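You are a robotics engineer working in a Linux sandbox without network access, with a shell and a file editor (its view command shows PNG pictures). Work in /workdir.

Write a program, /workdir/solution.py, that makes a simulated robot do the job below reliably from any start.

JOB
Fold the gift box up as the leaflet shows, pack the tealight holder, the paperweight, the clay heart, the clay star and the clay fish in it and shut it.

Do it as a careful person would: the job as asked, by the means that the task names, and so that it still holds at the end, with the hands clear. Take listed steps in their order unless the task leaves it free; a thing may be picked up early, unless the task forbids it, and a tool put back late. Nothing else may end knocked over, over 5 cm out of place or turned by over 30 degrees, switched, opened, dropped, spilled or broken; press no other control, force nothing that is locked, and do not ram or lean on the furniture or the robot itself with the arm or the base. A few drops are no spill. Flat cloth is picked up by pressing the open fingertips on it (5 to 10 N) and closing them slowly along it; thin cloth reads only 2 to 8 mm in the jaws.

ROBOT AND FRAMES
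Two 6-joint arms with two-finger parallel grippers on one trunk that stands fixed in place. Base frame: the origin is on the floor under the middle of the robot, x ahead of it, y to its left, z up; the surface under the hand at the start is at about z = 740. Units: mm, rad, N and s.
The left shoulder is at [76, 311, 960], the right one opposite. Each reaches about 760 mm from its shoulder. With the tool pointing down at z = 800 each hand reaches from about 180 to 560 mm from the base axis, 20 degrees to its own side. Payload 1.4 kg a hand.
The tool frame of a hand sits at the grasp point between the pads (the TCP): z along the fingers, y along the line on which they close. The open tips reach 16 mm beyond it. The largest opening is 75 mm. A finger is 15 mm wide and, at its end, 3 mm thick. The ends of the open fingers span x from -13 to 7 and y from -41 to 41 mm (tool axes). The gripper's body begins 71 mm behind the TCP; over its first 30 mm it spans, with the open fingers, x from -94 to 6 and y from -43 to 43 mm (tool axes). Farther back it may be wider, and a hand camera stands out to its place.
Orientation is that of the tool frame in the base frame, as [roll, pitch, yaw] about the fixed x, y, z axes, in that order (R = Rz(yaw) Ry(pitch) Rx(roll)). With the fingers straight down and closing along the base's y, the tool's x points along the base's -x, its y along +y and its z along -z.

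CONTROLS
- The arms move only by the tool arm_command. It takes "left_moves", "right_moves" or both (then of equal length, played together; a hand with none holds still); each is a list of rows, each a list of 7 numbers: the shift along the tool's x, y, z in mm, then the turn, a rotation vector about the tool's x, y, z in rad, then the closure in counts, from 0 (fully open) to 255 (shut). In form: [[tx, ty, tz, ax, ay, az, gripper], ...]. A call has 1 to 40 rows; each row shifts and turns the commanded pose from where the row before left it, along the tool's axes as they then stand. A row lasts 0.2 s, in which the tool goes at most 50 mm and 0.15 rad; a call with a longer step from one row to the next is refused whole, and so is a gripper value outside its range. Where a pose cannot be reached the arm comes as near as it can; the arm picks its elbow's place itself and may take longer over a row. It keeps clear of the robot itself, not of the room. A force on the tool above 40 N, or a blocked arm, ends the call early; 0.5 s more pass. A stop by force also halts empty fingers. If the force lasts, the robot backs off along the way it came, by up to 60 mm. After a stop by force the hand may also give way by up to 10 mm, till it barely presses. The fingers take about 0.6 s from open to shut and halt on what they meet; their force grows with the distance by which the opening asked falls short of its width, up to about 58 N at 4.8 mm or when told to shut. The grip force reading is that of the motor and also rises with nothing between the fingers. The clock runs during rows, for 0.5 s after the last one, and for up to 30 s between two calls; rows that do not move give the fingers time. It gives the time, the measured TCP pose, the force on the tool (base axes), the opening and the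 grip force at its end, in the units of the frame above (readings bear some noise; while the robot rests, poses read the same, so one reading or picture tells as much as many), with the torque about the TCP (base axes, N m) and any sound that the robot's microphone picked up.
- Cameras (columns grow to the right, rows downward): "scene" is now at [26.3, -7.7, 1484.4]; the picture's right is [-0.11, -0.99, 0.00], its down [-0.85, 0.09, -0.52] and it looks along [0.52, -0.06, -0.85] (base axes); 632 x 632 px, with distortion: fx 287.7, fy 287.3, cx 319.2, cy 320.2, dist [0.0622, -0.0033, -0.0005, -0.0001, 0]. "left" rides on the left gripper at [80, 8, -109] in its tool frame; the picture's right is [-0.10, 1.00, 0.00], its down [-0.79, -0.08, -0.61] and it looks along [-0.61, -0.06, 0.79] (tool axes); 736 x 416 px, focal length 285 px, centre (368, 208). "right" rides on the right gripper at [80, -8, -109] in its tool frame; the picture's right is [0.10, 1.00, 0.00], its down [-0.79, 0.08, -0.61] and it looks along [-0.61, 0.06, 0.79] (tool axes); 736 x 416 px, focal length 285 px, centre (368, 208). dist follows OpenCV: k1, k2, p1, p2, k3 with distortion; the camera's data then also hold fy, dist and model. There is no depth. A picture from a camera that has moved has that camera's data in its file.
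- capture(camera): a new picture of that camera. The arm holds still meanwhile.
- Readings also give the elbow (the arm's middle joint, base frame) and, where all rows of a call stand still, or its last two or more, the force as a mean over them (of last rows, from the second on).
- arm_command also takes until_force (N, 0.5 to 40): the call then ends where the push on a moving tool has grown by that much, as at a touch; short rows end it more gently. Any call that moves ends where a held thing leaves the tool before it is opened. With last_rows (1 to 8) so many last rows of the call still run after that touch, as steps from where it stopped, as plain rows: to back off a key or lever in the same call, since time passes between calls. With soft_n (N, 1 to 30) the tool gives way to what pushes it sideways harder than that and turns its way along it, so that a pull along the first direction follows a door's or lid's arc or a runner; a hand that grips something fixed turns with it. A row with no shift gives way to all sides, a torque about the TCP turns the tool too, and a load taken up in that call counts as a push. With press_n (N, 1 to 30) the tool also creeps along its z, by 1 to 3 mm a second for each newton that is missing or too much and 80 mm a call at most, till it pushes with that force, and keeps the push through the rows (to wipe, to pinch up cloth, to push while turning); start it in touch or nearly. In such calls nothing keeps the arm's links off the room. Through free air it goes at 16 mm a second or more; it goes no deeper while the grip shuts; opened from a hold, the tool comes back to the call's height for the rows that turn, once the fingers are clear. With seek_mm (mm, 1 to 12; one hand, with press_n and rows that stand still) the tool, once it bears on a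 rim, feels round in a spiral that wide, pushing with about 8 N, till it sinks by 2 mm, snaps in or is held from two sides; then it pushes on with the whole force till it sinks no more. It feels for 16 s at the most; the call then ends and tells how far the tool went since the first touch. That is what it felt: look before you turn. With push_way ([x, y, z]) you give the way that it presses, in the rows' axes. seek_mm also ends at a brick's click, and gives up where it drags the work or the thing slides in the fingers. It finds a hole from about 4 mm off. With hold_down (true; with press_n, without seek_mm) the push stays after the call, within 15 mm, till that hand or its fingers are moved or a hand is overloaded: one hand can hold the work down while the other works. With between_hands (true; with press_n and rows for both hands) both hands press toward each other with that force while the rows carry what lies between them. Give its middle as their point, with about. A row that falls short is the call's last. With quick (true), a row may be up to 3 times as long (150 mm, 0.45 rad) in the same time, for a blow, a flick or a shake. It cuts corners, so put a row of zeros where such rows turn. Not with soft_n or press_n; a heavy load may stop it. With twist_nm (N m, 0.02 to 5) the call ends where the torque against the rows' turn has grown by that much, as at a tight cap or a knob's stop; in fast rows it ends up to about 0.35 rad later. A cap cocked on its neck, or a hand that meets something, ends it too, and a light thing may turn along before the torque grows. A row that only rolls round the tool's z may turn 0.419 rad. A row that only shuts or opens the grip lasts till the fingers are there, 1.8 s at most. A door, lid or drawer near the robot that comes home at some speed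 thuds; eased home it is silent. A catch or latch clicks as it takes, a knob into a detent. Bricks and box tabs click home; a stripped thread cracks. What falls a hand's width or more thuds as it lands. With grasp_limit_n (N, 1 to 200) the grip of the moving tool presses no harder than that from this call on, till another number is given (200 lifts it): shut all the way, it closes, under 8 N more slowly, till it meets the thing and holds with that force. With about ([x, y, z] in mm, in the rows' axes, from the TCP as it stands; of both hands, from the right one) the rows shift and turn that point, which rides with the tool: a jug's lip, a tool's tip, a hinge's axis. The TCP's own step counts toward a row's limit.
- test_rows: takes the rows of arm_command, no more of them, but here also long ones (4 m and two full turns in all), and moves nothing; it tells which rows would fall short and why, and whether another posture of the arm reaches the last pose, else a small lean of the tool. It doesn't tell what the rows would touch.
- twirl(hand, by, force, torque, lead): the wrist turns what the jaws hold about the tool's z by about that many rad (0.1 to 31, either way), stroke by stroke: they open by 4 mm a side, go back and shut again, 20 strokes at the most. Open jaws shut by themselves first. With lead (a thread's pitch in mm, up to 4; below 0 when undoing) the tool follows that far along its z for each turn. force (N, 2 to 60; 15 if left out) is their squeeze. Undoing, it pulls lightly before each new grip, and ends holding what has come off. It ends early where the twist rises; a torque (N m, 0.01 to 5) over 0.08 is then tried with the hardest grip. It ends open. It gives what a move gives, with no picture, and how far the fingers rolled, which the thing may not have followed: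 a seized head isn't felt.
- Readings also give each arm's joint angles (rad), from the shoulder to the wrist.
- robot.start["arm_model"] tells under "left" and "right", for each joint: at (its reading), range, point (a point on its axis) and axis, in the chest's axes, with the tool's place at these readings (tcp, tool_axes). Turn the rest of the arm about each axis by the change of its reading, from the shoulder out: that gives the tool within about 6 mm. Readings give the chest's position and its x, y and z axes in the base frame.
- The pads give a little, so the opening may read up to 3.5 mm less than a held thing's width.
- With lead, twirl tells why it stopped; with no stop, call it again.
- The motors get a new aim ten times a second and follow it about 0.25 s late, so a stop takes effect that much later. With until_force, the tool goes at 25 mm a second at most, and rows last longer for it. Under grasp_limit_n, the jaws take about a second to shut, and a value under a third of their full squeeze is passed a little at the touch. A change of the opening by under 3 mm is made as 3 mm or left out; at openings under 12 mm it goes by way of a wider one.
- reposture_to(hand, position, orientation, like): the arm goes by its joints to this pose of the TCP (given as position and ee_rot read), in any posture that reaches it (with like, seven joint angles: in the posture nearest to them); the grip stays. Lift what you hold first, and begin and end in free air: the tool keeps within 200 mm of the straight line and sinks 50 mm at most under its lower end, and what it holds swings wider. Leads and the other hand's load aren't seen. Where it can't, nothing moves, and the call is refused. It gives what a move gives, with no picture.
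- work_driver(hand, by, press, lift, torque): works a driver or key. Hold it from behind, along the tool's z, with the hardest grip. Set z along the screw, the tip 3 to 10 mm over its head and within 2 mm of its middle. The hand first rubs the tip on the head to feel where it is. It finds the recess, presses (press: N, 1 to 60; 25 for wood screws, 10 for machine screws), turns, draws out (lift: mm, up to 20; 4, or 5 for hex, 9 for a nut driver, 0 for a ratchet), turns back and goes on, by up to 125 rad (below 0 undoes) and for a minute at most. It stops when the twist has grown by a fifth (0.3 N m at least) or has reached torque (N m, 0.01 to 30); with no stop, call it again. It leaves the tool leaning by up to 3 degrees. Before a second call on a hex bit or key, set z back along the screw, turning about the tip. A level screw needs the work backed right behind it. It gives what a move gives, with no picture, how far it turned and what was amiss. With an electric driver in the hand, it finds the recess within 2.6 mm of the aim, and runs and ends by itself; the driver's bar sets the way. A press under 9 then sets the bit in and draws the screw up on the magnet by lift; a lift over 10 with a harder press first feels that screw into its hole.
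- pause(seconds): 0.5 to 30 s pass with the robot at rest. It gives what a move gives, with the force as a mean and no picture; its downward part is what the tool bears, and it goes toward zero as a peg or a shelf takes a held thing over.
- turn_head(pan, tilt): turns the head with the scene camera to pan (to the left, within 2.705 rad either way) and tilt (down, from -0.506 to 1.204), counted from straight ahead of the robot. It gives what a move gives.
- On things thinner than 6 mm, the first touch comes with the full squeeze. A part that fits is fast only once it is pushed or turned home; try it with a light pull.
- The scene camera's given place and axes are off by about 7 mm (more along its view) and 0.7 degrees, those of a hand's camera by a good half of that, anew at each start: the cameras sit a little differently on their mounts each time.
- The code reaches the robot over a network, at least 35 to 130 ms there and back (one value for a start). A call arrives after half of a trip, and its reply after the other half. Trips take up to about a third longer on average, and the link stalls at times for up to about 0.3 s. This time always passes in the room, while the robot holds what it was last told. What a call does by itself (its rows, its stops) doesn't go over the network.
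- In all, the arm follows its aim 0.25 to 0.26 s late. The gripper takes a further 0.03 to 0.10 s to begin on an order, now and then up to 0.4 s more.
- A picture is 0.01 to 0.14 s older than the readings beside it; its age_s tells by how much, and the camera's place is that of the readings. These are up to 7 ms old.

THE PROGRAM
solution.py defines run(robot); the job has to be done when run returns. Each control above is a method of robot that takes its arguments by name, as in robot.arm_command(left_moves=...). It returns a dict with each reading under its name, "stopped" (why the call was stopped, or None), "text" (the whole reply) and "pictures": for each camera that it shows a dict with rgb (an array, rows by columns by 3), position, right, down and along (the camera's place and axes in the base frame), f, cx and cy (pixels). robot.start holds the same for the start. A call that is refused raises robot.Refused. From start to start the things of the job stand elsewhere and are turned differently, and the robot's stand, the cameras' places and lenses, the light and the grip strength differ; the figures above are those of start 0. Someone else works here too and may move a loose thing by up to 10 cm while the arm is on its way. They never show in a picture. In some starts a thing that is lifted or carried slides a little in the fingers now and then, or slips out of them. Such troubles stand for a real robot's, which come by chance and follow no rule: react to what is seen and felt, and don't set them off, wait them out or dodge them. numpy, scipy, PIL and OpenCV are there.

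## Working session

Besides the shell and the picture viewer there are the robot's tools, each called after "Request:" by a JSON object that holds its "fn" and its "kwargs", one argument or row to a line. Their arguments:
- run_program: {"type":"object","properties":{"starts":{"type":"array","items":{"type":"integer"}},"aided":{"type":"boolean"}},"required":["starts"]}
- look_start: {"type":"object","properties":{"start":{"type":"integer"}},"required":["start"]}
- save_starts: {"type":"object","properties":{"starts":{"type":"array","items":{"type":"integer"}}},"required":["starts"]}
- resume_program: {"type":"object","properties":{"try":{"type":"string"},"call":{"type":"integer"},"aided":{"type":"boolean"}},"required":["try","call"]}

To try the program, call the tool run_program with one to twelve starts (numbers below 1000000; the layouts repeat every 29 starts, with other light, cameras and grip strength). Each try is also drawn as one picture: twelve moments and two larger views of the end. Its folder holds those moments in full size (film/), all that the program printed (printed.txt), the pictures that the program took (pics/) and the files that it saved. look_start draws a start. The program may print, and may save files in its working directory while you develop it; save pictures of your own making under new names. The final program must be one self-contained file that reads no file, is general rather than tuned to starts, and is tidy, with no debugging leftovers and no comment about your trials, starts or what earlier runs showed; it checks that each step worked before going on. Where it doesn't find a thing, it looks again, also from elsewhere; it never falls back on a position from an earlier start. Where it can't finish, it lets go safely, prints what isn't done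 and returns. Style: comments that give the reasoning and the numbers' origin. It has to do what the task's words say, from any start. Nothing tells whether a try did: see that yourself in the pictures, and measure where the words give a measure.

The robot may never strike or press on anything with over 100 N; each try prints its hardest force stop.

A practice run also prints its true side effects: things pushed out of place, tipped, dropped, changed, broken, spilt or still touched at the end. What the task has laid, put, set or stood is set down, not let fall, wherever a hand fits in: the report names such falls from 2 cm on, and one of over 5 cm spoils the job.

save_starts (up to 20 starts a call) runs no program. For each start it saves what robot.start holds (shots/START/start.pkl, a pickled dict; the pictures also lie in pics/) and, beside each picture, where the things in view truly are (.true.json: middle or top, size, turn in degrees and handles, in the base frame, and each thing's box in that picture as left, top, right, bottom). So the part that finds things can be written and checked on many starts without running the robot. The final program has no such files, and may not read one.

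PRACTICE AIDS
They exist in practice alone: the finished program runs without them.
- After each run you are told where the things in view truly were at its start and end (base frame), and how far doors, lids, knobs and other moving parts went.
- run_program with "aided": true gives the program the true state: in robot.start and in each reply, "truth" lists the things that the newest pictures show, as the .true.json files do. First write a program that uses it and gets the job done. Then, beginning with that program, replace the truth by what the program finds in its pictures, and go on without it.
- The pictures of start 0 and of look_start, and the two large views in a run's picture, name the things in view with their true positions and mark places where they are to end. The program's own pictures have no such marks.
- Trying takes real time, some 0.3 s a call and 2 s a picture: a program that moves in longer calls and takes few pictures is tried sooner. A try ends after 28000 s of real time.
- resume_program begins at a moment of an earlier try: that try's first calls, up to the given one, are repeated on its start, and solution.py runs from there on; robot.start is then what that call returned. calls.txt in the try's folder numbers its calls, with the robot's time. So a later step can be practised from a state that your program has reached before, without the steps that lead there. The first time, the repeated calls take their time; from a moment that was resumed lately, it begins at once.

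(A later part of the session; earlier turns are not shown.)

```bash
cd /workdir; cat src/3station.py src/4pack.py
```

```text
# ------------------------------------------------- moving about and looking

def tip_of(axes, toward, opening):
    """The lowest corner (tool axes) of the fingertip that lies toward that direction."""
    x = np.interp(axes[2, 0], [-.05, .05], [TIP_FRONT, TIP_BACK])
    return np.array([x, np.sign(axes[:, 1] @ toward) * opening / 2, TIP_Z])


def raised(aim, height):
    return Aim(frame(origin=height * UP) @ aim.pose, aim.opening)


def as_balls(points, radius):
    return np.c_[points, np.full(len(points), radius)]


# One way to do a step: the mm that it has to spare, how well it is liked, the arm, and its lists of Aims.
Plan = namedtuple("Plan", "margin score arm parts")


class Station(Rig):
    """Knows where the table, the box and the items are, and takes the hands among them."""

    def __init__(self, robot):
        super().__init__(robot)
        self.box, self.table, self.scene_camera = np.eye(4), None, None
        self.angles = dict.fromkeys(PANELS, 0.0)
        self.items = {}
        self.parked = set()

    def put(self, axes, place, opening=0.0, toward=(0, 0, 0), force=(0, 0, 0)):
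        """The Aim that has one fingertip at a place, pushing with a force (all in the box frame)."""
        tip, turned = axes @ tip_of(axes, np.array(toward, float), opening), self.box[:3, :3]
        return Aim(self.box @ frame(axes, place - tip), opening, np.r_[turned @ force, turned @ np.cross(tip, force)])

    def tip(self, arm, toward=(0, 0, 0)):
        """Where that fingertip is in the box frame."""
        pose = inv(self.box) @ arm.pose
        return carry(pose, tip_of(pose[:3, :3], np.array(toward, float), arm.gap))

    def card_balls(self):
        points = rims(self.angles)
        return as_balls(carry(self.box, points[points[:, 2] > 8]), 2)

    def margin(self, arm, aims):
        """The mm by which Aims keep clear of the arm's limits, of the robot's front and of the leaflet."""
        least, joints = np.inf, None
        for aim in aims:
            joints, miss = arm.solve(aim.pose, joints, aim.push)
            if miss > .5:
                return -10 - miss
            least = min(least, arm.room(joints), arm.room(joints + arm.wind_up(joints, aim.push)),
                        self.table.before_leaflet(arm.balls(joints, aim.opening)))
        return least

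    def rate(self, arm, parts, dislike=0.0):
        """A Plan from lists of Aims. More than 20 mm to spare is no better than 20."""
        margin = self.margin(arm, [aim for part in parts for aim in part[:-1:3] + part[-1:]])
        return Plan(margin, min(margin, 20) - dislike, arm, parts)

    def swept(self, arm, aims):
        balls, joints = [], None
        for aim in aims:
            joints = arm.solve(aim.pose, joints)[0]
            balls.append(arm.balls(joints, aim.opening))
        return np.vstack(balls)

    def route(self, arm, goal, loaded=False):
        """Rows to an Aim by way of the joints, which never meet a limit so. The shoulder lifts the hand
        and its load over the items (20 mm high) and over the card that stands."""
        first, last, card = arm.aim_joints, arm.solve(goal.pose)[0], self.card_balls()
        path = np.linspace(first, last, int(np.abs(last - first).max() / .08) + 2)
        load = np.array([(x, y, 8) for x in (-22, 22) for y in (-18, 18)] if loaded else np.zeros((0, 3)))

        def lifted(joints, lift):
            return np.clip(joints + [0, -lift, 0, lift, 0, 0], *(arm.limits + [.03, -.03]).T)

        def clear(joints):
            balls = np.vstack([arm.balls(joints, max(goal.opening, arm.opening)), as_balls(carry(arm.true_pose(joints), load), 9)])
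            return (balls[:, 2] - balls[:, 3]).min() > TABLE + 28 and apart(balls, card) > 15

        def in_reach(joints):
            """Draws the hand back from the leaflet, or takes it out from the robot's front, by the elbow."""
            for _ in range(12):
                way = int(self.table is not None and self.table.before_leaflet(arm.balls(joints, OPEN)) < 8) - int(arm.room(joints) < 2.5)
                if way == 0:
                    break
                joints = np.clip(joints + way * np.array([0, -.03, .05, -.02, 0, 0]), *(arm.limits + [.03, -.03]).T)
            return joints

        path = [first] + [in_reach(joints) for joints in path[1:-1]] + [last]
        lifts = maximum_filter1d([next((lift for lift in np.arange(0, .7, .025) if clear(lifted(joints, lift))), .7)
                                  for joints in path], 5)
        poses = [arm.true_pose(lifted(joints, lift)) for joints, lift in zip(path, lifts)]
        return self.track(arm, [Aim(poses[0])] + [Aim(pose, goal.opening) for pose in poses[1:] + [goal.pose]], 25 if loaded else 35)

    def travel(self, arm, goal, loaded=False):
        """Takes a hand through free air to an Aim."""
        self.parked.discard(arm)
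        self.play({arm: self.route(arm, goal, loaded)}, carrying=loaded)
        note(self, "hover", arm, goal)  # DEV

    @staticmethod
    def rest(arm):
        """Up and out to the side, clear of the box and of the scene camera's view."""
        return frame(stance(180 + 30 * arm.side), [290, 500 * arm.side, TABLE + 200])

    def park(self, *arms):
        arms = [arm for arm in arms or self.arms.values() if arm not in self.parked]
        if arms:
            self.play({arm: self.route(arm, Aim(self.rest(arm), arm.opening)) for arm in arms}, grasp_limit_n=200)
            self.parked.update(arms)

    def let_go(self, arm):
        """Eases a push off, then lifts the hand."""
        self.move(arm, [raised(Aim(arm.aim), height) for height in (4, 34)], 14)

    def retreat(self):
        """After a trouble: the hands open a little, back out along their fingers and go to rest.
        There they are given their poses anew, since rows only tell changes."""
        for arm in self.arms.values():
            opening = min(OPEN, arm.gap + 16) if arm.squeeze > 2 and arm.opening > 0 or 1 < arm.gap > arm.opening + 1 else arm.opening
            back = raised(Aim(arm.pose @ frame(origin=[0, 0, -25]), opening), 25)
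            for aims in [] if arm in self.parked else [[Aim(arm.pose, opening)] * 4 + [back], None]:
                try:
                    self.move(arm, aims, 12) if aims else self.park(arm)
                except Trouble as trouble:
                    print(f"While the {arm.name} hand backed out: {trouble}")
        for arm in self.arms.values():
            joints = arm.solve(self.rest(arm))[0]
            pose = arm.chain(joints)[0]
            try:
                self.take(self.robot.reposture_to(hand=arm.name, position=pose[:3, 3].tolist(), like=np.insert(joints, 2, 0).tolist(),
                                                  orientation=Rotation.from_matrix(pose[:3, :3]).as_euler("xyz").tolist()))
            except self.robot.Refused as refusal:
                print(f"The {arm.name} hand cannot go to rest: {refusal}")
                continue
            arm.command, arm.aim, arm.aim_joints, arm.push = pose, self.rest(arm), joints, np.zeros(6)
            self.parked.add(arm)

    def survey(self):
        """Finds the flat blank. The head then stays as it is, so the scene camera's pose stays known."""
        self.park()
        for pan, tilt in ((0, 1.0), (0, .85), (.25, 1.0), (-.25, 1.0)):
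            self.take(self.robot.turn_head(pan=pan, tilt=tilt))
            view = View(self.picture("scene"))
            found = find_blank(view)
            if found:
                self.box, self.scene_camera = found
                view.camera = self.scene_camera
                self.table = Table(view, self.box)
                self.spot_items(view)
                return
        raise Trouble("the flat blank is not in sight")

    def on_floor(self, point):
        return np.all(np.abs(carry(inv(self.box), point)[:2]) < [SIDE_X, WALL_Y])

    def find(self, view, name, near=None):
        """An item on the table or on the box's floor; with `near`, within 130 mm of that place."""
        def allowed(middle):
            return self.table.inside(middle) > -15 and self.table.before_leaflet(as_balls([middle], 0)) > -15 \
                and (near is None or norm((middle - near)[:2]) < 130)

        item = find_item(view, name, allowed)
        return find_item(view, name, allowed, TABLE + CARD) if item and self.on_floor(item.middle) else item

    def spot_items(self, view):
        self.items = {name: item for name in ITEMS if (item := self.find(view, name))}

    def look(self, guesses=({},)):
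        """Parks the hands and finds the box, the folds that the guesses name, and the items."""
        self.park()
        view = View(self.picture("scene"), self.scene_camera)
        for _ in range(3):
            before, tracker = self.box, Tracker(view, self.box)
            self.box, angles = tracker.fit(self.box, self.angles, guesses)
            if norm((self.box - before)[:3, 3]) < 30:
                break
        self.angles = angles
        self.spot_items(view)
        seen(self, list(guesses[0]), tracker.misfit(self.box, angles))  # DEV

    def check_box(self):
        """Someone may have moved the box while the hands were on their way."""
        misfit = Tracker(View(self.picture("scene"), self.scene_camera), self.box).misfit(self.box, self.angles)
        log("   misfit", round(misfit, 3))  # DEV
        if misfit > .07:
            raise Trouble("the box is no longer where it was")

    def viewpoints(self, arm):
        """Poses over the blank that differ as much as they can in the joints, in the order of a short tour."""
        s, poses, joints = arm.side, [], []
        for facing in np.arange(180 - 120, 180 + 121, 30):
            for lean_x, lean_y in ((0, 0), (-25, 0), (0, 30 * s), (-20, 38 * s), (10, 15 * s), (-10, -15 * s)):
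                for target, height in (((-30, 60 * s - 40), 110), ((30, 130 * s - 70), 90), ((20, -30), 140)):
                    axes = self.box[:3, :3] @ stance(facing, lean_x, lean_y)
                    # The target lies a little beyond the fingertips in the picture.
                    sight, camera = axes @ [-.42, 0, .91], axes @ arm.given_mount[:3, 3]
                    spot = carry(self.box, [*target, 0])
                    pose = frame(axes, spot + sight * (height + camera[2]) / sight[2] - camera)
                    if sight[2] < -.6 and self.margin(arm, [Aim(pose, OPEN)]) > 22:
                        poses.append(pose)
                        joints.append(arm.solve(pose)[0])
        joints = np.array(joints) * [2, 2, 1.5, 1.5, 2, .8]
        chosen = [int(norm(joints - joints.mean(0), axis=1).argmin())]
        while len(chosen) < 10:
            chosen.append(int(norm(joints[:, None] - joints[chosen], axis=2).min(1).argmax()))
        tour = [chosen.pop(0)]
        while chosen:
            tour.append(chosen.pop(int(norm(joints[chosen] - joints[tour[-1]], axis=1).argmin())))
        return [poses[i] for i in tour]

    def calibrate(self, arm):
        """The readings are off by degrees, but the blank's outline tells the hand camera's true pose."""
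        sightings, views = [], []
        for pose in self.viewpoints(arm):
            self.travel(arm, Aim(pose, OPEN))
            view = View(self.picture(arm.name))
            guess = inv(self.box) @ arm.pose @ arm.mount
            camera, weight, count, scatter = search_outline(view, guess, 9 if len(sightings) < 1 else 4.5)
            log(arm.name, count, round(scatter, 2), (camera[:3, 3] - guess[:3, 3]).round(1))  # DEV
            views.append(view)
            if count >= 70 and scatter < .35:
                sightings.append(Sighting(arm, self.box @ camera, weight))
                fit_arm(arm, sightings)
        misses = fit_arm(arm, sightings, views[0], finger_edges(views, arm.given_mount, OPEN))
        log(misses.round(1), np.degrees(arm.fix[:6]).round(1), arm.fix[6:9].round(1), arm.fix[12:15].round(1))  # DEV
        self.park(arm)
        if np.sum(misses < 3) < 5:
            raise Trouble(f"the {arm.name} hand's camera does not make out the blank")


# ------------------------------------------------------------------ the items

# Places on the box's floor. They keep within 79 mm of the middle across, for the lid's wings,
# and leave a lane at the front for the finger that holds the box down.
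SLOTS = {"clay fish": (0, -33), "tealight holder": (-51, -42), "paperweight": (50, -42),
         "clay heart": (-50, 30), "clay star": (50, 30)}
GRIP = 20.0          # N; the items weigh about 1 N


def width_of(item, facing):
    """The ends (mm from its middle) of what the pads meet of an item when the tool's x has that azimuth."""
    along, across = (item.footprint @ about("z", facing)[:2, :2]).T
    across = across[np.abs(along) < 9]
    return across.min() - 1, across.max() + 1


def item_balls(item):
    return as_balls(item.middle + np.c_[item.footprint[::9], np.full(len(item.footprint[::9]), 13)], 3)


class Packer(Station):
    def obstacles(self, name):
        return np.vstack([self.card_balls(), *(item_balls(item) for other, item in self.items.items() if other != name)])

    def grasps(self, name, arms):
        """Plans to take an item, best first. The jaws hold surest where it is narrowest; the hand leans,
        about the line on which they close, only to reach far."""
        item, plans, obstacles = self.items[name], [], self.obstacles(name)
        ends = {facing: width_of(item, facing) for facing in range(0, 360, 12)}
        narrowest = min(b - a for a, b in ends.values())
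        for arm in arms:
            for facing, (a, b) in ends.items():
                for lean in (0, -15, 18, 35, 48) if b - a < 64 else ():
                    axes = about("z", facing) @ stance(0, lean)
                    # The fingers reach 5 mm past the item's middle and keep 3 mm off what it lies on.
                    middle = item.middle + about("z", facing) @ [0, (a + b) / 2, 8.5 + abs(lean) / 16]
                    grasp = Aim(frame(axes, middle - axes @ [0, 0, TIP_Z - 5]), min(OPEN, b - a + 18))
                    joints, miss = arm.solve(grasp.pose)
                    if miss < .5:
                        balls = arm.balls(joints, grasp.opening)
                        margin = min(self.margin(arm, [grasp, raised(grasp, 50)]), apart(balls, obstacles) + 10)
                        dislike = .8 * max(0, b - a - narrowest - 2) + .2 * abs(lean) + abs(joints[5])
                        plans.append(Plan(margin, min(margin, 18) - dislike, arm, (grasp, b - a)))
        return sorted((plan for plan in plans if plan.margin > 3), key=lambda plan: -plan.score)

    def placing(self, name, plan, place):
        """The best Aim that sets a held item down at a place, turned about the upright, and its margin."""
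        item, arm, (grasp, width), obstacles = self.items[name], plan.arm, plan.parts, self.obstacles(name)
        options = []
        for degrees in range(0, 360, 10):
            motion = frame(about("z", degrees), place) @ frame(origin=-item.middle)
            aim = Aim(motion @ grasp.pose, min(OPEN, width + 9))
            joints, miss = arm.solve(aim.pose)
            if miss < .5:
                body = item_balls(item)
                body[:, :3] = carry(motion, body[:, :3])
                # The fish has to lie along the box, as it is longer than its place is wide.
                across = np.abs(carry(inv(self.box), body[:, :3])[:, 0] - carry(inv(self.box), place)[0]).max()
                margin = min(self.margin(arm, [aim, raised(aim, 60)]), apart(arm.balls(joints, aim.opening), obstacles) + 12,
                             apart(body, obstacles) + 14, 2 * (23 - across) if name == "clay fish" and self.on_floor(place) else 99)
                options.append((min(margin, 14) - abs(joints[5] - arm.solve(grasp.pose)[0][5]), margin, degrees, aim))
        return max(options)[1::2] if options else (-99, None)

    def free_place(self, name, arm, outline):
        """A place on the table in easy reach, off the outline and off the other things."""
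        others = np.array([item.middle for other, item in self.items.items() if other != name] + [np.zeros(3)])
        places = [np.array([x, y * arm.side, TABLE]) for x in range(270, 520, 15) for y in range(200, 560, 15)]
        places = [place for place in places if self.table.inside(place) > 50 and cdist([place], others).min() > 80
                  and self.table.before_leaflet(as_balls([place], 0)) > 100
                  and cv2.pointPolygonTest(outline, tuple(place[:2]), True) < -75]
        if not places:
            raise Trouble(f"there is no free place for the {name}")
        return min(places, key=lambda place: norm(place[:2] - [380, 380 * arm.side]) + .3 * norm(place - self.items[name].middle))

    def plan_move(self, name, arms, outline, slot):
        """A grasp and where it leads: to the slot if there is one and the grasp allows, else to a free place."""
        plans = self.grasps(name, arms)
        for target in [slot, None] if slot is not None else [None]:
            for plan in plans[:14:2] if target is None else [plan for plan in plans[:14] if plan.score > plans[0].score - 8]:
                margin, aim = self.placing(name, plan, self.free_place(name, plan.arm, outline) if target is None else target)
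                if margin > 3:
                    return plan, aim
        raise Trouble(f"the {name} is out of reach")

    def shift(self, name, outline, slot=None):
        """Takes an item to its slot, or off the outline. The hand's camera checks it from just above."""
        plan, place = self.plan_move(name, self.arms.values(), outline, slot)
        arm = plan.arm
        for attempt in range(5):
            hover = raised(plan.parts[0], 45)._replace(opening=OPEN)
            self.travel(arm, hover)
            before = self.items[name].middle
            item = self.find(View(self.picture(arm.name), arm.pose @ arm.mount), name, before)
            if item is None:
                raise Trouble(f"the {name} is no longer where it was")
            self.items[name] = item
            plan, place = self.plan_move(name, [arm], outline, slot)
            log("  item", name, arm.name, item.middle, (item.middle - before), round(len(item.footprint) * 2.25 / ITEMS[name][1], 2), round(plan.parts[1]), round(plan.margin), true_item(self, name))  # DEV
            way = inv(hover.pose) @ raised(plan.parts[0], 45).pose
            if norm(way[:3, 3]) < 15 and norm(turn_of(way)) < .5 or attempt > 1 and norm(item.middle - before) < 4:
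                break
        grasp, width = plan.parts
        self.move(arm, [raised(grasp, 45), raised(grasp, 22)], 20)
        self.move(arm, grasp, 8)
        shut = grasp._replace(opening=0)
        self.play({arm: [shut] * 5}, grasp_limit_n=GRIP)
        log("  held", arm.gap, arm.squeeze, arm.miss(grasp))  # DEV
        if not width - 14 < arm.gap < width + 8:
            self.move(arm, [grasp] * 4 + [raised(grasp, 45)], 12)
            raise Trouble(f"the jaws did not get the {name}")
        held, place = arm.gap, place._replace(opening=min(OPEN, arm.gap + 11))
        self.move(arm, raised(shut, 30), 10, carrying=True)
        self.travel(arm, raised(place, 62 if self.on_floor(place.pose[:3, 3]) else 30)._replace(opening=0), loaded=True)
        if arm.gap < held - 12:
            raise Trouble(f"the {name} has slipped out")
        # A light push makes sure that the item stands before the jaws open.
        down = pushing(place._replace(opening=0), -2 * UP)
        self.move(arm, [raised(down, 20), down], 8, carrying=True)
        log("  down", arm.gap, arm.miss(place))  # DEV
        self.move(arm, [place] * 5 + [raised(place, 25), raised(place, 60)], 12)

    def search(self, name):
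        """Looks for an item that the scene camera does not show, with the hands' cameras."""
        for arm in (self.right, self.left):
            for x, y in ((330, 440), (450, 420), (480, 200), (330, 180), (400, 0)):
                aim = Aim(frame(stance(180, -15), [x, y * arm.side, TABLE + 170]), OPEN)
                if self.margin(arm, [aim]) > 3:
                    self.travel(arm, aim)
                    item = self.find(View(self.picture(arm.name), arm.pose @ arm.mount), name)
                    if item:
                        self.items[name] = item
                        return
            self.park(arm)
        raise Trouble(f"the {name} is not in sight")

    def outline(self, *poses):
        """The part of the table that the blank covers at these poses."""
        return cv2.convexHull(np.vstack([carry(pose, rims(self.angles))[:, :2] for pose in poses]).astype(np.float32))

    def clear_table(self, *poses):
        """Moves the items away that lie within a finger's room of the blank at these poses."""
        for _ in range(12):
            outline = self.outline(self.box, *poses)
            near = [name for name, item in self.items.items()
                    if cv2.pointPolygonTest(outline, tuple(item.middle[:2]), True) > -52 and not self.on_floor(item.middle)]
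            if not near:
                return
            self.attempt(lambda: self.shift(near[0], outline))
        raise Trouble("the items could not be got out of the way")

    def attempt(self, action, guesses=({},)):
        """Does something and looks at what came of it."""
        try:
            action()
            self.park()
        except Trouble as trouble:
            print(f"Trouble: {trouble}")
            log("TROUBLE", trouble)  # DEV
            self.retreat()
        self.look(guesses)

    def packed(self, name):
        if name not in self.items:
            return False
        x, y, _ = np.abs(carry(inv(self.box), item_balls(self.items[name])[:, :3]) - [0, -4, 0]).max(0)
        return x < 88 and y < 80

    def pack(self, name):
        def action():
            if name not in self.items:
                self.search(name)
            if not self.packed(name):
                self.shift(name, self.outline(self.box), carry(self.box, [*SLOTS[name], CARD]))

        for _ in range(6):
            if self.packed(name):
                return
            self.attempt(action)
        if not self.packed(name):
            raise Trouble(f"the {name} is not in the box")
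```

```bash
cd /workdir; cat src/5fold.py
```

```text
# ------------------------------------------------------------------ the folds

# A crease that has given takes about this moment (N mm) to fold on, and springs back to
# six tenths of the angle at which it was held. So a wall that is to stand goes to 150 degrees.
MOMENT = 190.0
FRONT = np.array([0, 1.0, 0])
LID = -LID_END - TOP_Y


class Folder(Packer):
    def press_plan(self, arm, spots, force, others, poses=()):
        """The Aim that presses the card down at one of the spots with the shut fingers, in the stance that
        keeps farthest from the balls `others`; with `poses`, also when the box has slid to those."""
        card, options = self.card_balls(), []
        for spot in spots:
            for facing in (120, 150, 180, 210, 240):
                for lean_x, lean_y in ((0, 10), (0, 25), (0, 35), (-18, 20), (18, 20), (-15, 33), (-30, 10)):
                    aim = self.put(stance(facing, lean_x, lean_y * arm.side), np.r_[spot, CARD], force=-force * UP)
                    aims = [aim] + [self.slid(aim, pose) for pose in poses]
                    joints = arm.solve(aim.pose)[0]
                    lead, balls = arm.wind_up(joints, aim.push), arm.balls(joints, 0)
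                    # The robot keeps its own arms apart by their aims, which lead the hands.
                    margin = min(apart(balls, others), apart(arm.balls(joints + lead, 0), others), 3 * apart(balls, card),
                                 3 * (balls[:, 2] - balls[:, 3] - TABLE + 10).min(), 2 * self.margin(arm, aims),
                                 *(3 * self.table.inside(carry(a.pose, TIP)) - 20 for a in aims))
                    # A wrist that is wound up far makes the fingertip wander.
                    options.append((min(margin, 40) - 25 * np.abs(lead[3:]).sum(), margin, len(options), aim))
        _, margin, _, aim = max(options)
        log("   press", arm.name, round(margin), carry(inv(self.box) @ aim.pose, TIP))  # DEV
        if margin < 2:
            raise Trouble(f"the {arm.name} hand has no room to hold the box")
        return aim

    def slid(self, aim, pose):
        motion = pose @ inv(self.box)
        return Aim(motion @ aim.pose, aim.opening, (aim.push.reshape(2, 3) @ motion[:3, :3].T).ravel())

    def press(self, arm, aim):
        self.move(arm, [Aim(aim.pose), aim], 9)

    def begin(self, plan, spots=(), force=0):
        """Brings the working hand to its start, and has the other hand hold the card down."""
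        holder = self.left if plan.arm is self.right else self.right
        hold = spots and self.press_plan(holder, spots, force, self.swept(plan.arm, sum(plan.parts, [])))
        self.travel(plan.arm, plan.parts[0][0])
        if hold:
            self.travel(holder, raised(hold, 10))
        self.check_box()
        if hold:
            self.press(holder, hold)
        return holder

    def slide(self, goal):
        """Slides the blank to a pose, one hand pressing on its floor and one on its lid."""
        self.clear_table(goal)
        start, holds, others = self.box, {}, np.zeros((0, 4))
        for arm, ys in ((self.right, (-200, -165)), (self.left, (30,))):
            holds[arm] = self.press_plan(arm, [(x, y) for x in (0, -40, 40) for y in ys], 12, others, [goal])
            others = self.swept(arm, [holds[arm]])
            self.travel(arm, raised(holds[arm], 10))
        self.check_box()
        self.play({arm: self.track(arm, [Aim(aim.pose), aim], 9) for arm, aim in holds.items()})
        ways = {arm: self.slid(aim, goal).pose[:3, 3] - aim.pose[:3, 3] for arm, aim in holds.items()}
        # The table's friction takes about 5 N of each hand.
        pulls = {arm: way * min(1 / 3, 5 / (norm(way) + 1e-9)) for arm, way in ways.items()}
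        shares = np.linspace(0, 1, int(max(map(norm, ways.values())) / 7) + 3)
        self.play({arm: [pushing(self.slid(aim, between(start, goal, share)), pulls[arm]) for share in shares] for arm, aim in holds.items()})
        holds, self.box = {arm: self.slid(aim, goal) for arm, aim in holds.items()}, goal
        for _ in range(3):
            pulls = {arm: arm.make_up(pulls[arm], aim, 7) * [1, 1, 0] for arm, aim in holds.items()}
            self.play({arm: self.track(arm, pushing(aim, pulls[arm]), 5) for arm, aim in holds.items()})
        self.play({arm: self.track(arm, Aim(arm.pose, 0, aim.push), 9) for arm, aim in holds.items()})
        for arm in holds:
            self.let_go(arm)

    def centre(self):
        """Slides the blank to where both hands reach all of it, as far as the table's edge and the leaflet let it."""
        edge = next(x for x in range(100, 600, 3) if self.table.inside([x, 0]) > 0)
        foot = np.interp(np.arange(-250, 170, 10), self.table.YS, self.table.foot).min()
        goal = on_table(max(edge + 62, min(398, foot - 185)), 25, 0)
        for _ in range(4):
            if np.abs(carry(inv(goal) @ self.box, OUTLINE) - OUTLINE).max() < 12:
                return
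            self.attempt(lambda: self.slide(goal))

    def prepare(self, planner):
        """The planner's best Plan. Where that has too little to spare, the box is first slid to a better place."""
        for _ in range(3):
            self.clear_table()
            plan = max(planner(), key=lambda plan: plan.score - 100 * (plan.margin < 4))
            log("  plan", plan.arm.name, round(plan.margin, 1), round(plan.score, 1), plan.parts[0][0].pose[:3, 2])  # DEV
            if plan.margin >= 4:
                return plan
            here, options = self.box, []
            for dx, dy in [(dx, dy) for dx in (-15, 15, -30, 30, -50, 50) for dy in (0, -35, 35)]:
                self.box = on_table(here[0, 3] + dx, 25 + dy, 0)
                if self.table.inside(self.box[:3, 3]) > 50 and self.table.before_leaflet(as_balls(carry(self.box, rims(self.angles)), 0)) > 6:
                    options.append((min(max(plan.margin for plan in planner()), 11), -len(options), self.box))
                    if options[-1][0] == 11:
                        break
            self.box = here
            if not options or max(options)[0] < 4:
                break
            self.attempt(lambda: self.slide(max(options)[2]))
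        raise Trouble("the hands have no room for the next fold")

    # A flat panel offers nothing to get under. One finger stands just inside its crease, the other nips
    # its edge, and the hand tips over the standing finger. That leaves the edge some millimetres up.

    def pinch_plans(self, name, level):
        hinge, out = PANELS[name].hinge * [1, 1, 0], PANELS[name].out
        spindle, inset = np.cross(out, UP), 5
        # The wall top and the inner wall are pinched together, at the tab; they share the bend, so they tip farther.
        nip, top = (58 + inset, 28) if name == "top" else (length_of(name) + inset, 22)
        for arm in self.arms.values():
            for along, axes, dislike in self.pinch_stances(name, arm):
                anchor = hinge + along * np.abs(spindle) - inset * out + CARD * UP

                def aim(tilt, opening, press=0, closing=None):
                    aim = self.put(turn(np.radians(tilt) * spindle) @ axes, anchor, opening, -out, -press * UP)
                    return aim if closing is None else aim._replace(opening=closing)

                wide = nip + 8
                plan = self.rate(arm, [
                    [raised(aim(level, wide), 10), aim(level, wide), aim(level, wide, 26)],
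                    [aim(level, max(gap, nip), 26, gap) for gap in (nip + 4, nip, nip - 4, *[nip - 14] * 4)],
                    [aim(tilt, nip, 26, nip - 14) for tilt in np.arange(level, top, 1.5)],
                    [aim(top, wide, 24)] * 2 + [aim(tilt, wide, 20) for tilt in np.linspace(top, level, 6)]], dislike)
                # The standing finger needs the table under it.
                yield plan._replace(margin=min(plan.margin, self.table.inside(carry(self.box, anchor)) - 5))

    def pinch_stances(self, name, arm):
        if name in ("top", "flap"):
            own = (name == "top") == (arm is self.left)
            return [(-46 if name == "top" else 0, stance(180, lean), abs(lean) / 4) for lean in (0, -12, 12) if own]
        if "wing" in name and arm is self.left:
            return []
        return [(-20 * arm.side if "side" in name else 0, stance(180 - 90 * arm.side, 0, lean * arm.side), abs(lean) / 4 + (arm is self.right))
                for lean in (0, 10, 20, -15)]

    def pinch(self, name, level):
        plan = self.prepare(lambda: self.pinch_plans(name, level))
        arm, (stand, nip, tip, back) = plan.arm, plan.parts
        self.begin(plan)
        self.move(arm, stand[1:], 9)
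        self.play({arm: nip}, grasp_limit_n=14)
        note(self, "nip", arm, nip[-1])  # DEV
        held = arm.gap > nip[-1].opening + 6
        if held:
            self.play({arm: tip})
            held = arm.squeeze > 3
            note(self, "tipped", arm, tip[-1])  # DEV
            self.wait(4)
            self.play({arm: back})
        else:
            self.play({arm: stand[-1:] * 3})
        self.move(arm, stand[1], 12)
        self.let_go(arm)
        if not held:
            raise Trouble(f"the edge of the {name} slipped out of the pinch")
        self.pinched.add(name)

    def arc_plans(self, name, angle):
        """A finger's flat inner face gets under the raised edge and folds the panel over."""
        panel, length = PANELS[name], length_of(name)
        out, rest = panel.out, max(self.angles[name], 8)
        if "side" in name:
            arm, hinge = self.left, panel.hinge + [0, 20, 0]
            stances = [(stance(90, lean_x, lean_y), abs(lean_x + 2 - 7 * out[0]) / 3 + abs(lean_y - 22) / 3)
                       for lean_x in (-10, -3, 5, -18) for lean_y in (22, 12, 30)]
        elif "wing" in name:
            arm, hinge = self.right, panel.hinge + [0, 15, 0]
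            stances = [(stance(270, lean_x, lean_y), abs(lean_x) / 2 + abs(lean_y + 28) / 3) for lean_x in (0, -10, 8) for lean_y in (-28, -18, -8)]
        else:
            arm, hinge = self.right, panel.hinge
            stances = [(stance(180, lean_x, -5), abs(lean_x) / 3) for lean_x in (0, -15, 12)]
        for axes, dislike in stances:
            def aim(x, z, opening, push=(0, 0, 0)):
                return self.put(axes, hinge + x * out + z * UP, opening, out, push)

            lift, fold, radius = [aim(length + 7, 45, OPEN), aim(length + 7, 0, OPEN)], [], length - 12
            bite = min(length * np.sin(np.radians(rest)), 11)
            lift.append(aim(length * np.cos(np.radians(rest)), 0, OPEN, -3 * out))
            for a in np.radians(np.arange(rest, 42, 5)):
                lift.append(aim(length * np.cos(a), length * np.sin(a) - bite, OPEN, -7 * out))
            for a in np.r_[np.arange(max(54, rest), angle - 5, 14), angle]:
                c, s = np.cos(np.radians(a)), np.sin(np.radians(a))
                force, opening = .044 * a + 3.3, np.interp(a, [40, 80], [OPEN, 34])
                if a < 90:
                    fold.append(aim(length * c + s, length * s - 11, opening, force * (.5 * c * UP - out)))
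                else:
                    fold.append(aim(radius * c + s, radius * s - c, opening, force * (c * UP - s * out)))
            end = length * np.cos(np.radians(.55 * angle)) + 10
            yield self.rate(arm, [lift, fold, [aim(min(-12, end - 26), length - 8, 34), aim(end, length - 5, 34), aim(end, length + 25, 34)]], dislike)

    def arc(self, name, angle, dwell, spots):
        plan = self.prepare(lambda: self.arc_plans(name, angle))
        arm, (lift, fold, leave) = plan.arm, plan.parts
        holder = self.begin(plan, spots, 26)
        self.pinched.discard(name)
        self.move(arm, lift[1:], 10)
        self.steer(arm, fold, 4)
        self.wait(dwell)
        note(self, "dwelt", arm, fold[-1])  # DEV
        self.move(arm, leave, 14)
        self.let_go(holder)

    def lift_edge(self, name):
        """Pinches a panel unless its edge is up. Each new try holds the nipping finger lower."""
        loose = ("top", "inner") if name == "top" else (name,)
        for level in (-3.5, -4.5, -5.5, -4, -6, -5):
            if name in self.pinched or sum(self.angles[panel] for panel in loose) > 25:
                return
            self.attempt(lambda: self.pinch(name, level))
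        if name not in self.pinched:
            raise Trouble(f"the edge of the {name} does not come up")

    def achieve(self, goal, done, action, guesses, edge=None):
        """Repeats an action until the picture shows its goal."""
        for attempt in range(5):
            if edge:
                self.lift_edge(edge)
            self.attempt(lambda: action(attempt), guesses)
            if done(attempt):
                return
        raise Trouble(f"could not {goal}")

    def fold_up(self, name, angle, enough):
        """Folds a side, a wing or the flap. The other hand holds the card in line with the push."""
        inward = -PANELS[name].out[0]
        spots = [(0, -160)] if name == "flap" else [(inward * x, -210) for x in (20, 35, 50)] if "wing" in name \
            else [(inward * x, y) for x in (25, 40, 60) for y in (-20, -40)]
        self.achieve(f"fold the {name} up", lambda attempt: self.angles[name] > enough - 2 * attempt,
                     lambda attempt: self.arc(name, angle, (14 if "side" in name else 5) + 4 * attempt, spots),
                     [{name: a} for a in range(0, 111, 5)], name)

    def ear_plans(self, arm, ear, angle):
        """The jaws take an ear flat and the hand rolls about its crease."""
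        panel, rest, start = PANELS[ear], self.angles[PANELS[ear].parent], self.angles[ear]
        upright = panel_pose(ear, {ear: 0, panel.parent: 90})[:3, :3]
        for facing, lean in ((0, 22), (0, 10), (180, 0), (180, -15)):
            grip = stance(90 * panel.out[1] + facing, 0, lean * panel.out[1])

            def aim(a, opening, side=85, twist=None):
                axes = panel_pose(ear, {ear: a if twist is None else twist, panel.parent: 85})[:3, :3] @ upright.T @ grip
                tip = carry(panel_pose(ear, {ear: a, panel.parent: side}), panel.hinge + 38 * panel.out + 2 * PANELS[panel.parent].out)
                return Aim(self.box @ frame(axes, tip - axes @ TIP), opening)

            # Coming in already turned ahead saves the wrist some of its roll.
            for ahead in (0, 15, 30):
                astride = aim(start, 50, rest, start + ahead)
                take = [raised(astride, 45), astride, aim(start, 25, (rest + 85) / 2, start + ahead), aim(start + ahead, 0)]
                roll = [aim(a, 0) for a in np.linspace(start + ahead, angle, 13)]
                leave = [aim(a, 0) for a in np.linspace(angle, 90, 4)] + [aim(88, 30), aim(88, 30, rest), raised(aim(88, 30, rest), 45)]
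                yield self.rate(arm, [take, roll, leave], .15 * ahead)

    def fold_ear(self, ear):
        """An ear that stays out would stand edge-on against its wall as that rises."""
        front = "front" in ear

        def action(attempt):
            plan = self.prepare(lambda: self.ear_plans(self.left if front else self.right, ear, 148 + 4 * attempt if front else 162))
            arm, (take, roll, leave) = plan.arm, plan.parts
            holder = self.begin(plan, [(0, -200), (0, -160)] if front else [(0, 112), (0, 70)], 22)
            self.move(arm, take[1:] + take[-1:] * 4, 12, grasp_limit_n=30)
            self.move(arm, roll, 10)
            self.wait(5 + 3 * attempt)
            note(self, "dwelt", arm, roll[-1])  # DEV
            self.move(arm, leave, 12)
            self.let_go(holder)

        side = PANELS[ear].parent
        self.achieve(f"fold the {ear} in", lambda attempt: self.angles[ear] > (68 if front else 76) - 2 * attempt, action,
                     [{ear: a, side: self.angles[side]} for a in range(-15, 111, 5)])

    # The double front wall: its top crease is folded over while the wall still lies flat, the wall is
    # hoisted by the inner wall that then stands, and one hand rolls both in until the tabs click.

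    def crease_plans(self):
        length = length_of("inner")
        for lean_x in (0, -15, 12):
            axes = stance(180, lean_x, 28)

            def aim(place, push=(0, 0, 0)):
                return self.put(axes, place + TIP_THICK * FRONT, force=push)

            def face(angle, reach):
                return underside("inner", reach, -5, top=angle - min(angle / 2, 10), inner=min(angle / 2, 10))

            foot = np.array([-5, INNER_EDGE, 0])
            under = [aim(foot + 14 * FRONT + 45 * UP), aim(foot + 11 * FRONT), aim(foot + 11 * FRONT, -4 * UP),
                     aim(foot - 5 * FRONT, -3 * FRONT - 4 * UP), aim(foot - 7 * FRONT, -5 * FRONT - 2 * UP)]
            fold, finger = [], about("x", -19)[:, 2]      # the finger's face is 9 degrees steeper than the hand
            for a in np.linspace(17, 155, 10):
                bite = np.interp(a, [21, 56], [6, 15])
                if a < 71:
                    point, onward, inward = face(a, length)
                    fold.append(aim(point - bite * finger, MOMENT / length * inward - np.interp(a, [11, 51], [5, 0]) * onward))
                else:
                    point, _, inward = face(a, length - bite)
                    fold.append(aim(point, MOMENT / (length - bite) * inward))
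            leave = [aim(face(a, length - 15)[0]) for a in np.linspace(155, 70, 4)] + [aim(face(70, length + 25)[0] + 5 * FRONT)]
            yield self.rate(self.left, [under, fold, leave], abs(lean_x) / 3)

    def crease_top(self, attempt):
        plan = self.prepare(self.crease_plans)
        arm, (under, fold, leave) = plan.arm, plan.parts
        holder = self.begin(plan, [(0, -45), (-30, -45), (30, -45)], 26)
        self.pinched.discard("top")
        self.move(arm, under[1:], 12)
        self.steer(arm, fold, 3.5)
        self.wait(4)
        note(self, "dwelt", arm, fold[-1])  # DEV
        self.move(arm, leave, 14)
        self.let_go(holder)

    def hoist_plans(self):
        for lean_x in (0, -15, 12):
            def aim(front, slope, opening, push=0):
                pose = panel_pose("inner", {"front": front, "top": slope - front - 10, "inner": 10})
                axes = about("x", slope - 90) @ stance(180, lean_x)
                tip = carry(pose, [-6, INNER_EDGE - 24, CARD / 2])
                inward = self.box[:3, :3] @ underside("front", 0, front=front)[2]
                return Aim(self.box @ frame(axes, tip - axes @ TIP), opening, np.r_[push * inward, 0, 0, 0])

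            take = [raised(aim(0, 90, 60), 40), aim(0, 90, 60), aim(0, 90, 30)] + [aim(0, 90, 0)] * 4
            hoist = [aim(a, 90 + .6 * a, 0, 3.5) for a in np.linspace(8, 46, 5)]
            drop = [aim(25, 115, 0), aim(25, 115, 40), aim(25, 115, 40), raised(aim(25, 115, 40), 40)]
            yield self.rate(self.left, [take, hoist, drop], abs(lean_x) / 3)

    def hoist_front(self, attempt):
        plan = self.prepare(self.hoist_plans)
        arm, (take, hoist, drop) = plan.arm, plan.parts
        holder = self.begin(plan, [(0, -45), (-30, -45), (30, -45)], 26)
        self.move(arm, take[1:], 12, grasp_limit_n=30)
        self.move(arm, hoist, 8)
        self.wait(5)
        note(self, "dwelt", arm, hoist[-1])  # DEV
        self.move(arm, drop, 12)
        self.let_go(holder)

    def roll_plans(self):
        def aim(y, z, lean, opening, push=(0, 0, 0), press=0):
            """The outer fingertip at (y, z) pushes the wall; the inner one presses the inner wall down."""
            axes = stance(180, 0, lean)
            aim = self.put(axes, np.array([-6, y, z]), opening, FRONT, push)
            return aim._replace(push=aim.push + self.put(axes, 0, opening, -FRONT, -press * UP).push)

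        rise = []
        for angle in (30, 45, 62, 76, 88):
            # The wall's edge first rides on the finger's face; from 62 degrees on the fingertip pushes.
            reach = 51 if angle < 62 else 35
            point, _, inward = underside("front", reach, front=angle)
            point = point - (angle < 62) * 16 * about("x", -28)[:, 2]
            rise.append(aim(point[1], point[2], 28, OPEN, np.interp(angle, [30, 55], [60, 170]) / reach * inward))
        # The jaws close over the inner wall's end, come upright and go down; low down they snap the tabs home.
        roll = [aim(88, z, lean, opening, -push * FRONT, press) for z, lean, opening, push, press in (
            (36, 40, OPEN, 4, 0), (36, 40, 48, 4, 0), (36, 30, 48, 3.5, 1), (36, 21, 48, 2, 4), (36, 11, 44, 1, 5.5),
            (32, 2, 42, 1.5, 5), (25, 0, 38, 1, 7), (16, 0, 33, 1, 7), (6, 0, 33, 1, 6), (6, 0, 33, 2, 2))]
        snap = [aim(88, 6, 0, max(gap, 10), -2 * FRONT)._replace(opening=gap) for gap in (28, 24, 20, 16, 12, 8, 0) for _ in range(3)]
        leave = [Aim(snap[-1].pose, 35)] * 4 + [raised(Aim(snap[-1].pose, 35), 64)]
        yield self.rate(self.left, [[aim(165, 70, 28, OPEN), aim(148, 7, 28, OPEN)], rise, roll, snap, leave])

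    def roll_front(self, attempt):
        plan = self.prepare(self.roll_plans)
        arm, (under, rise, roll, snap, leave) = plan.arm, plan.parts
        holder = self.begin(plan, [(0, -45), (-30, -45), (30, -45)], 26)
        self.move(arm, under[1:], 14)
        self.steer(arm, rise, 2.5)
        self.steer(arm, roll, 4, 5)
        self.move(arm, snap, 5)
        note(self, "snap", arm, snap[-1])  # DEV
        self.move(arm, leave, 12)
        self.let_go(holder)

    def fold_front(self):
        def latched():
            return self.angles["front"] > 76 and self.angles["top"] + self.angles["inner"] > 150

        loose = [{"front": front, "top": top, "inner": inner} for front in (0, 12, 24, 36, 50, 62) for top in (0, 40, 60, 80, 95)
                 for inner in (10, 45)] + [{"front": 89.5, "top": 88, "inner": 91}]
        for attempt in range(9):
            if self.angles["top"] + self.angles["inner"] < 60:
                self.lift_edge("top")
                action = self.crease_top
            else:
                action = self.hoist_front if self.angles["front"] < 13 else self.roll_front
            self.attempt(lambda: action(attempt), loose)
            if latched():
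                # The tabs square the box up.
                self.angles.update({name: 89.6 for name in PANELS if "side" in name or "front" in name}, top=88, inner=91)
                return
        raise Trouble("the front wall's tabs do not click home")
```

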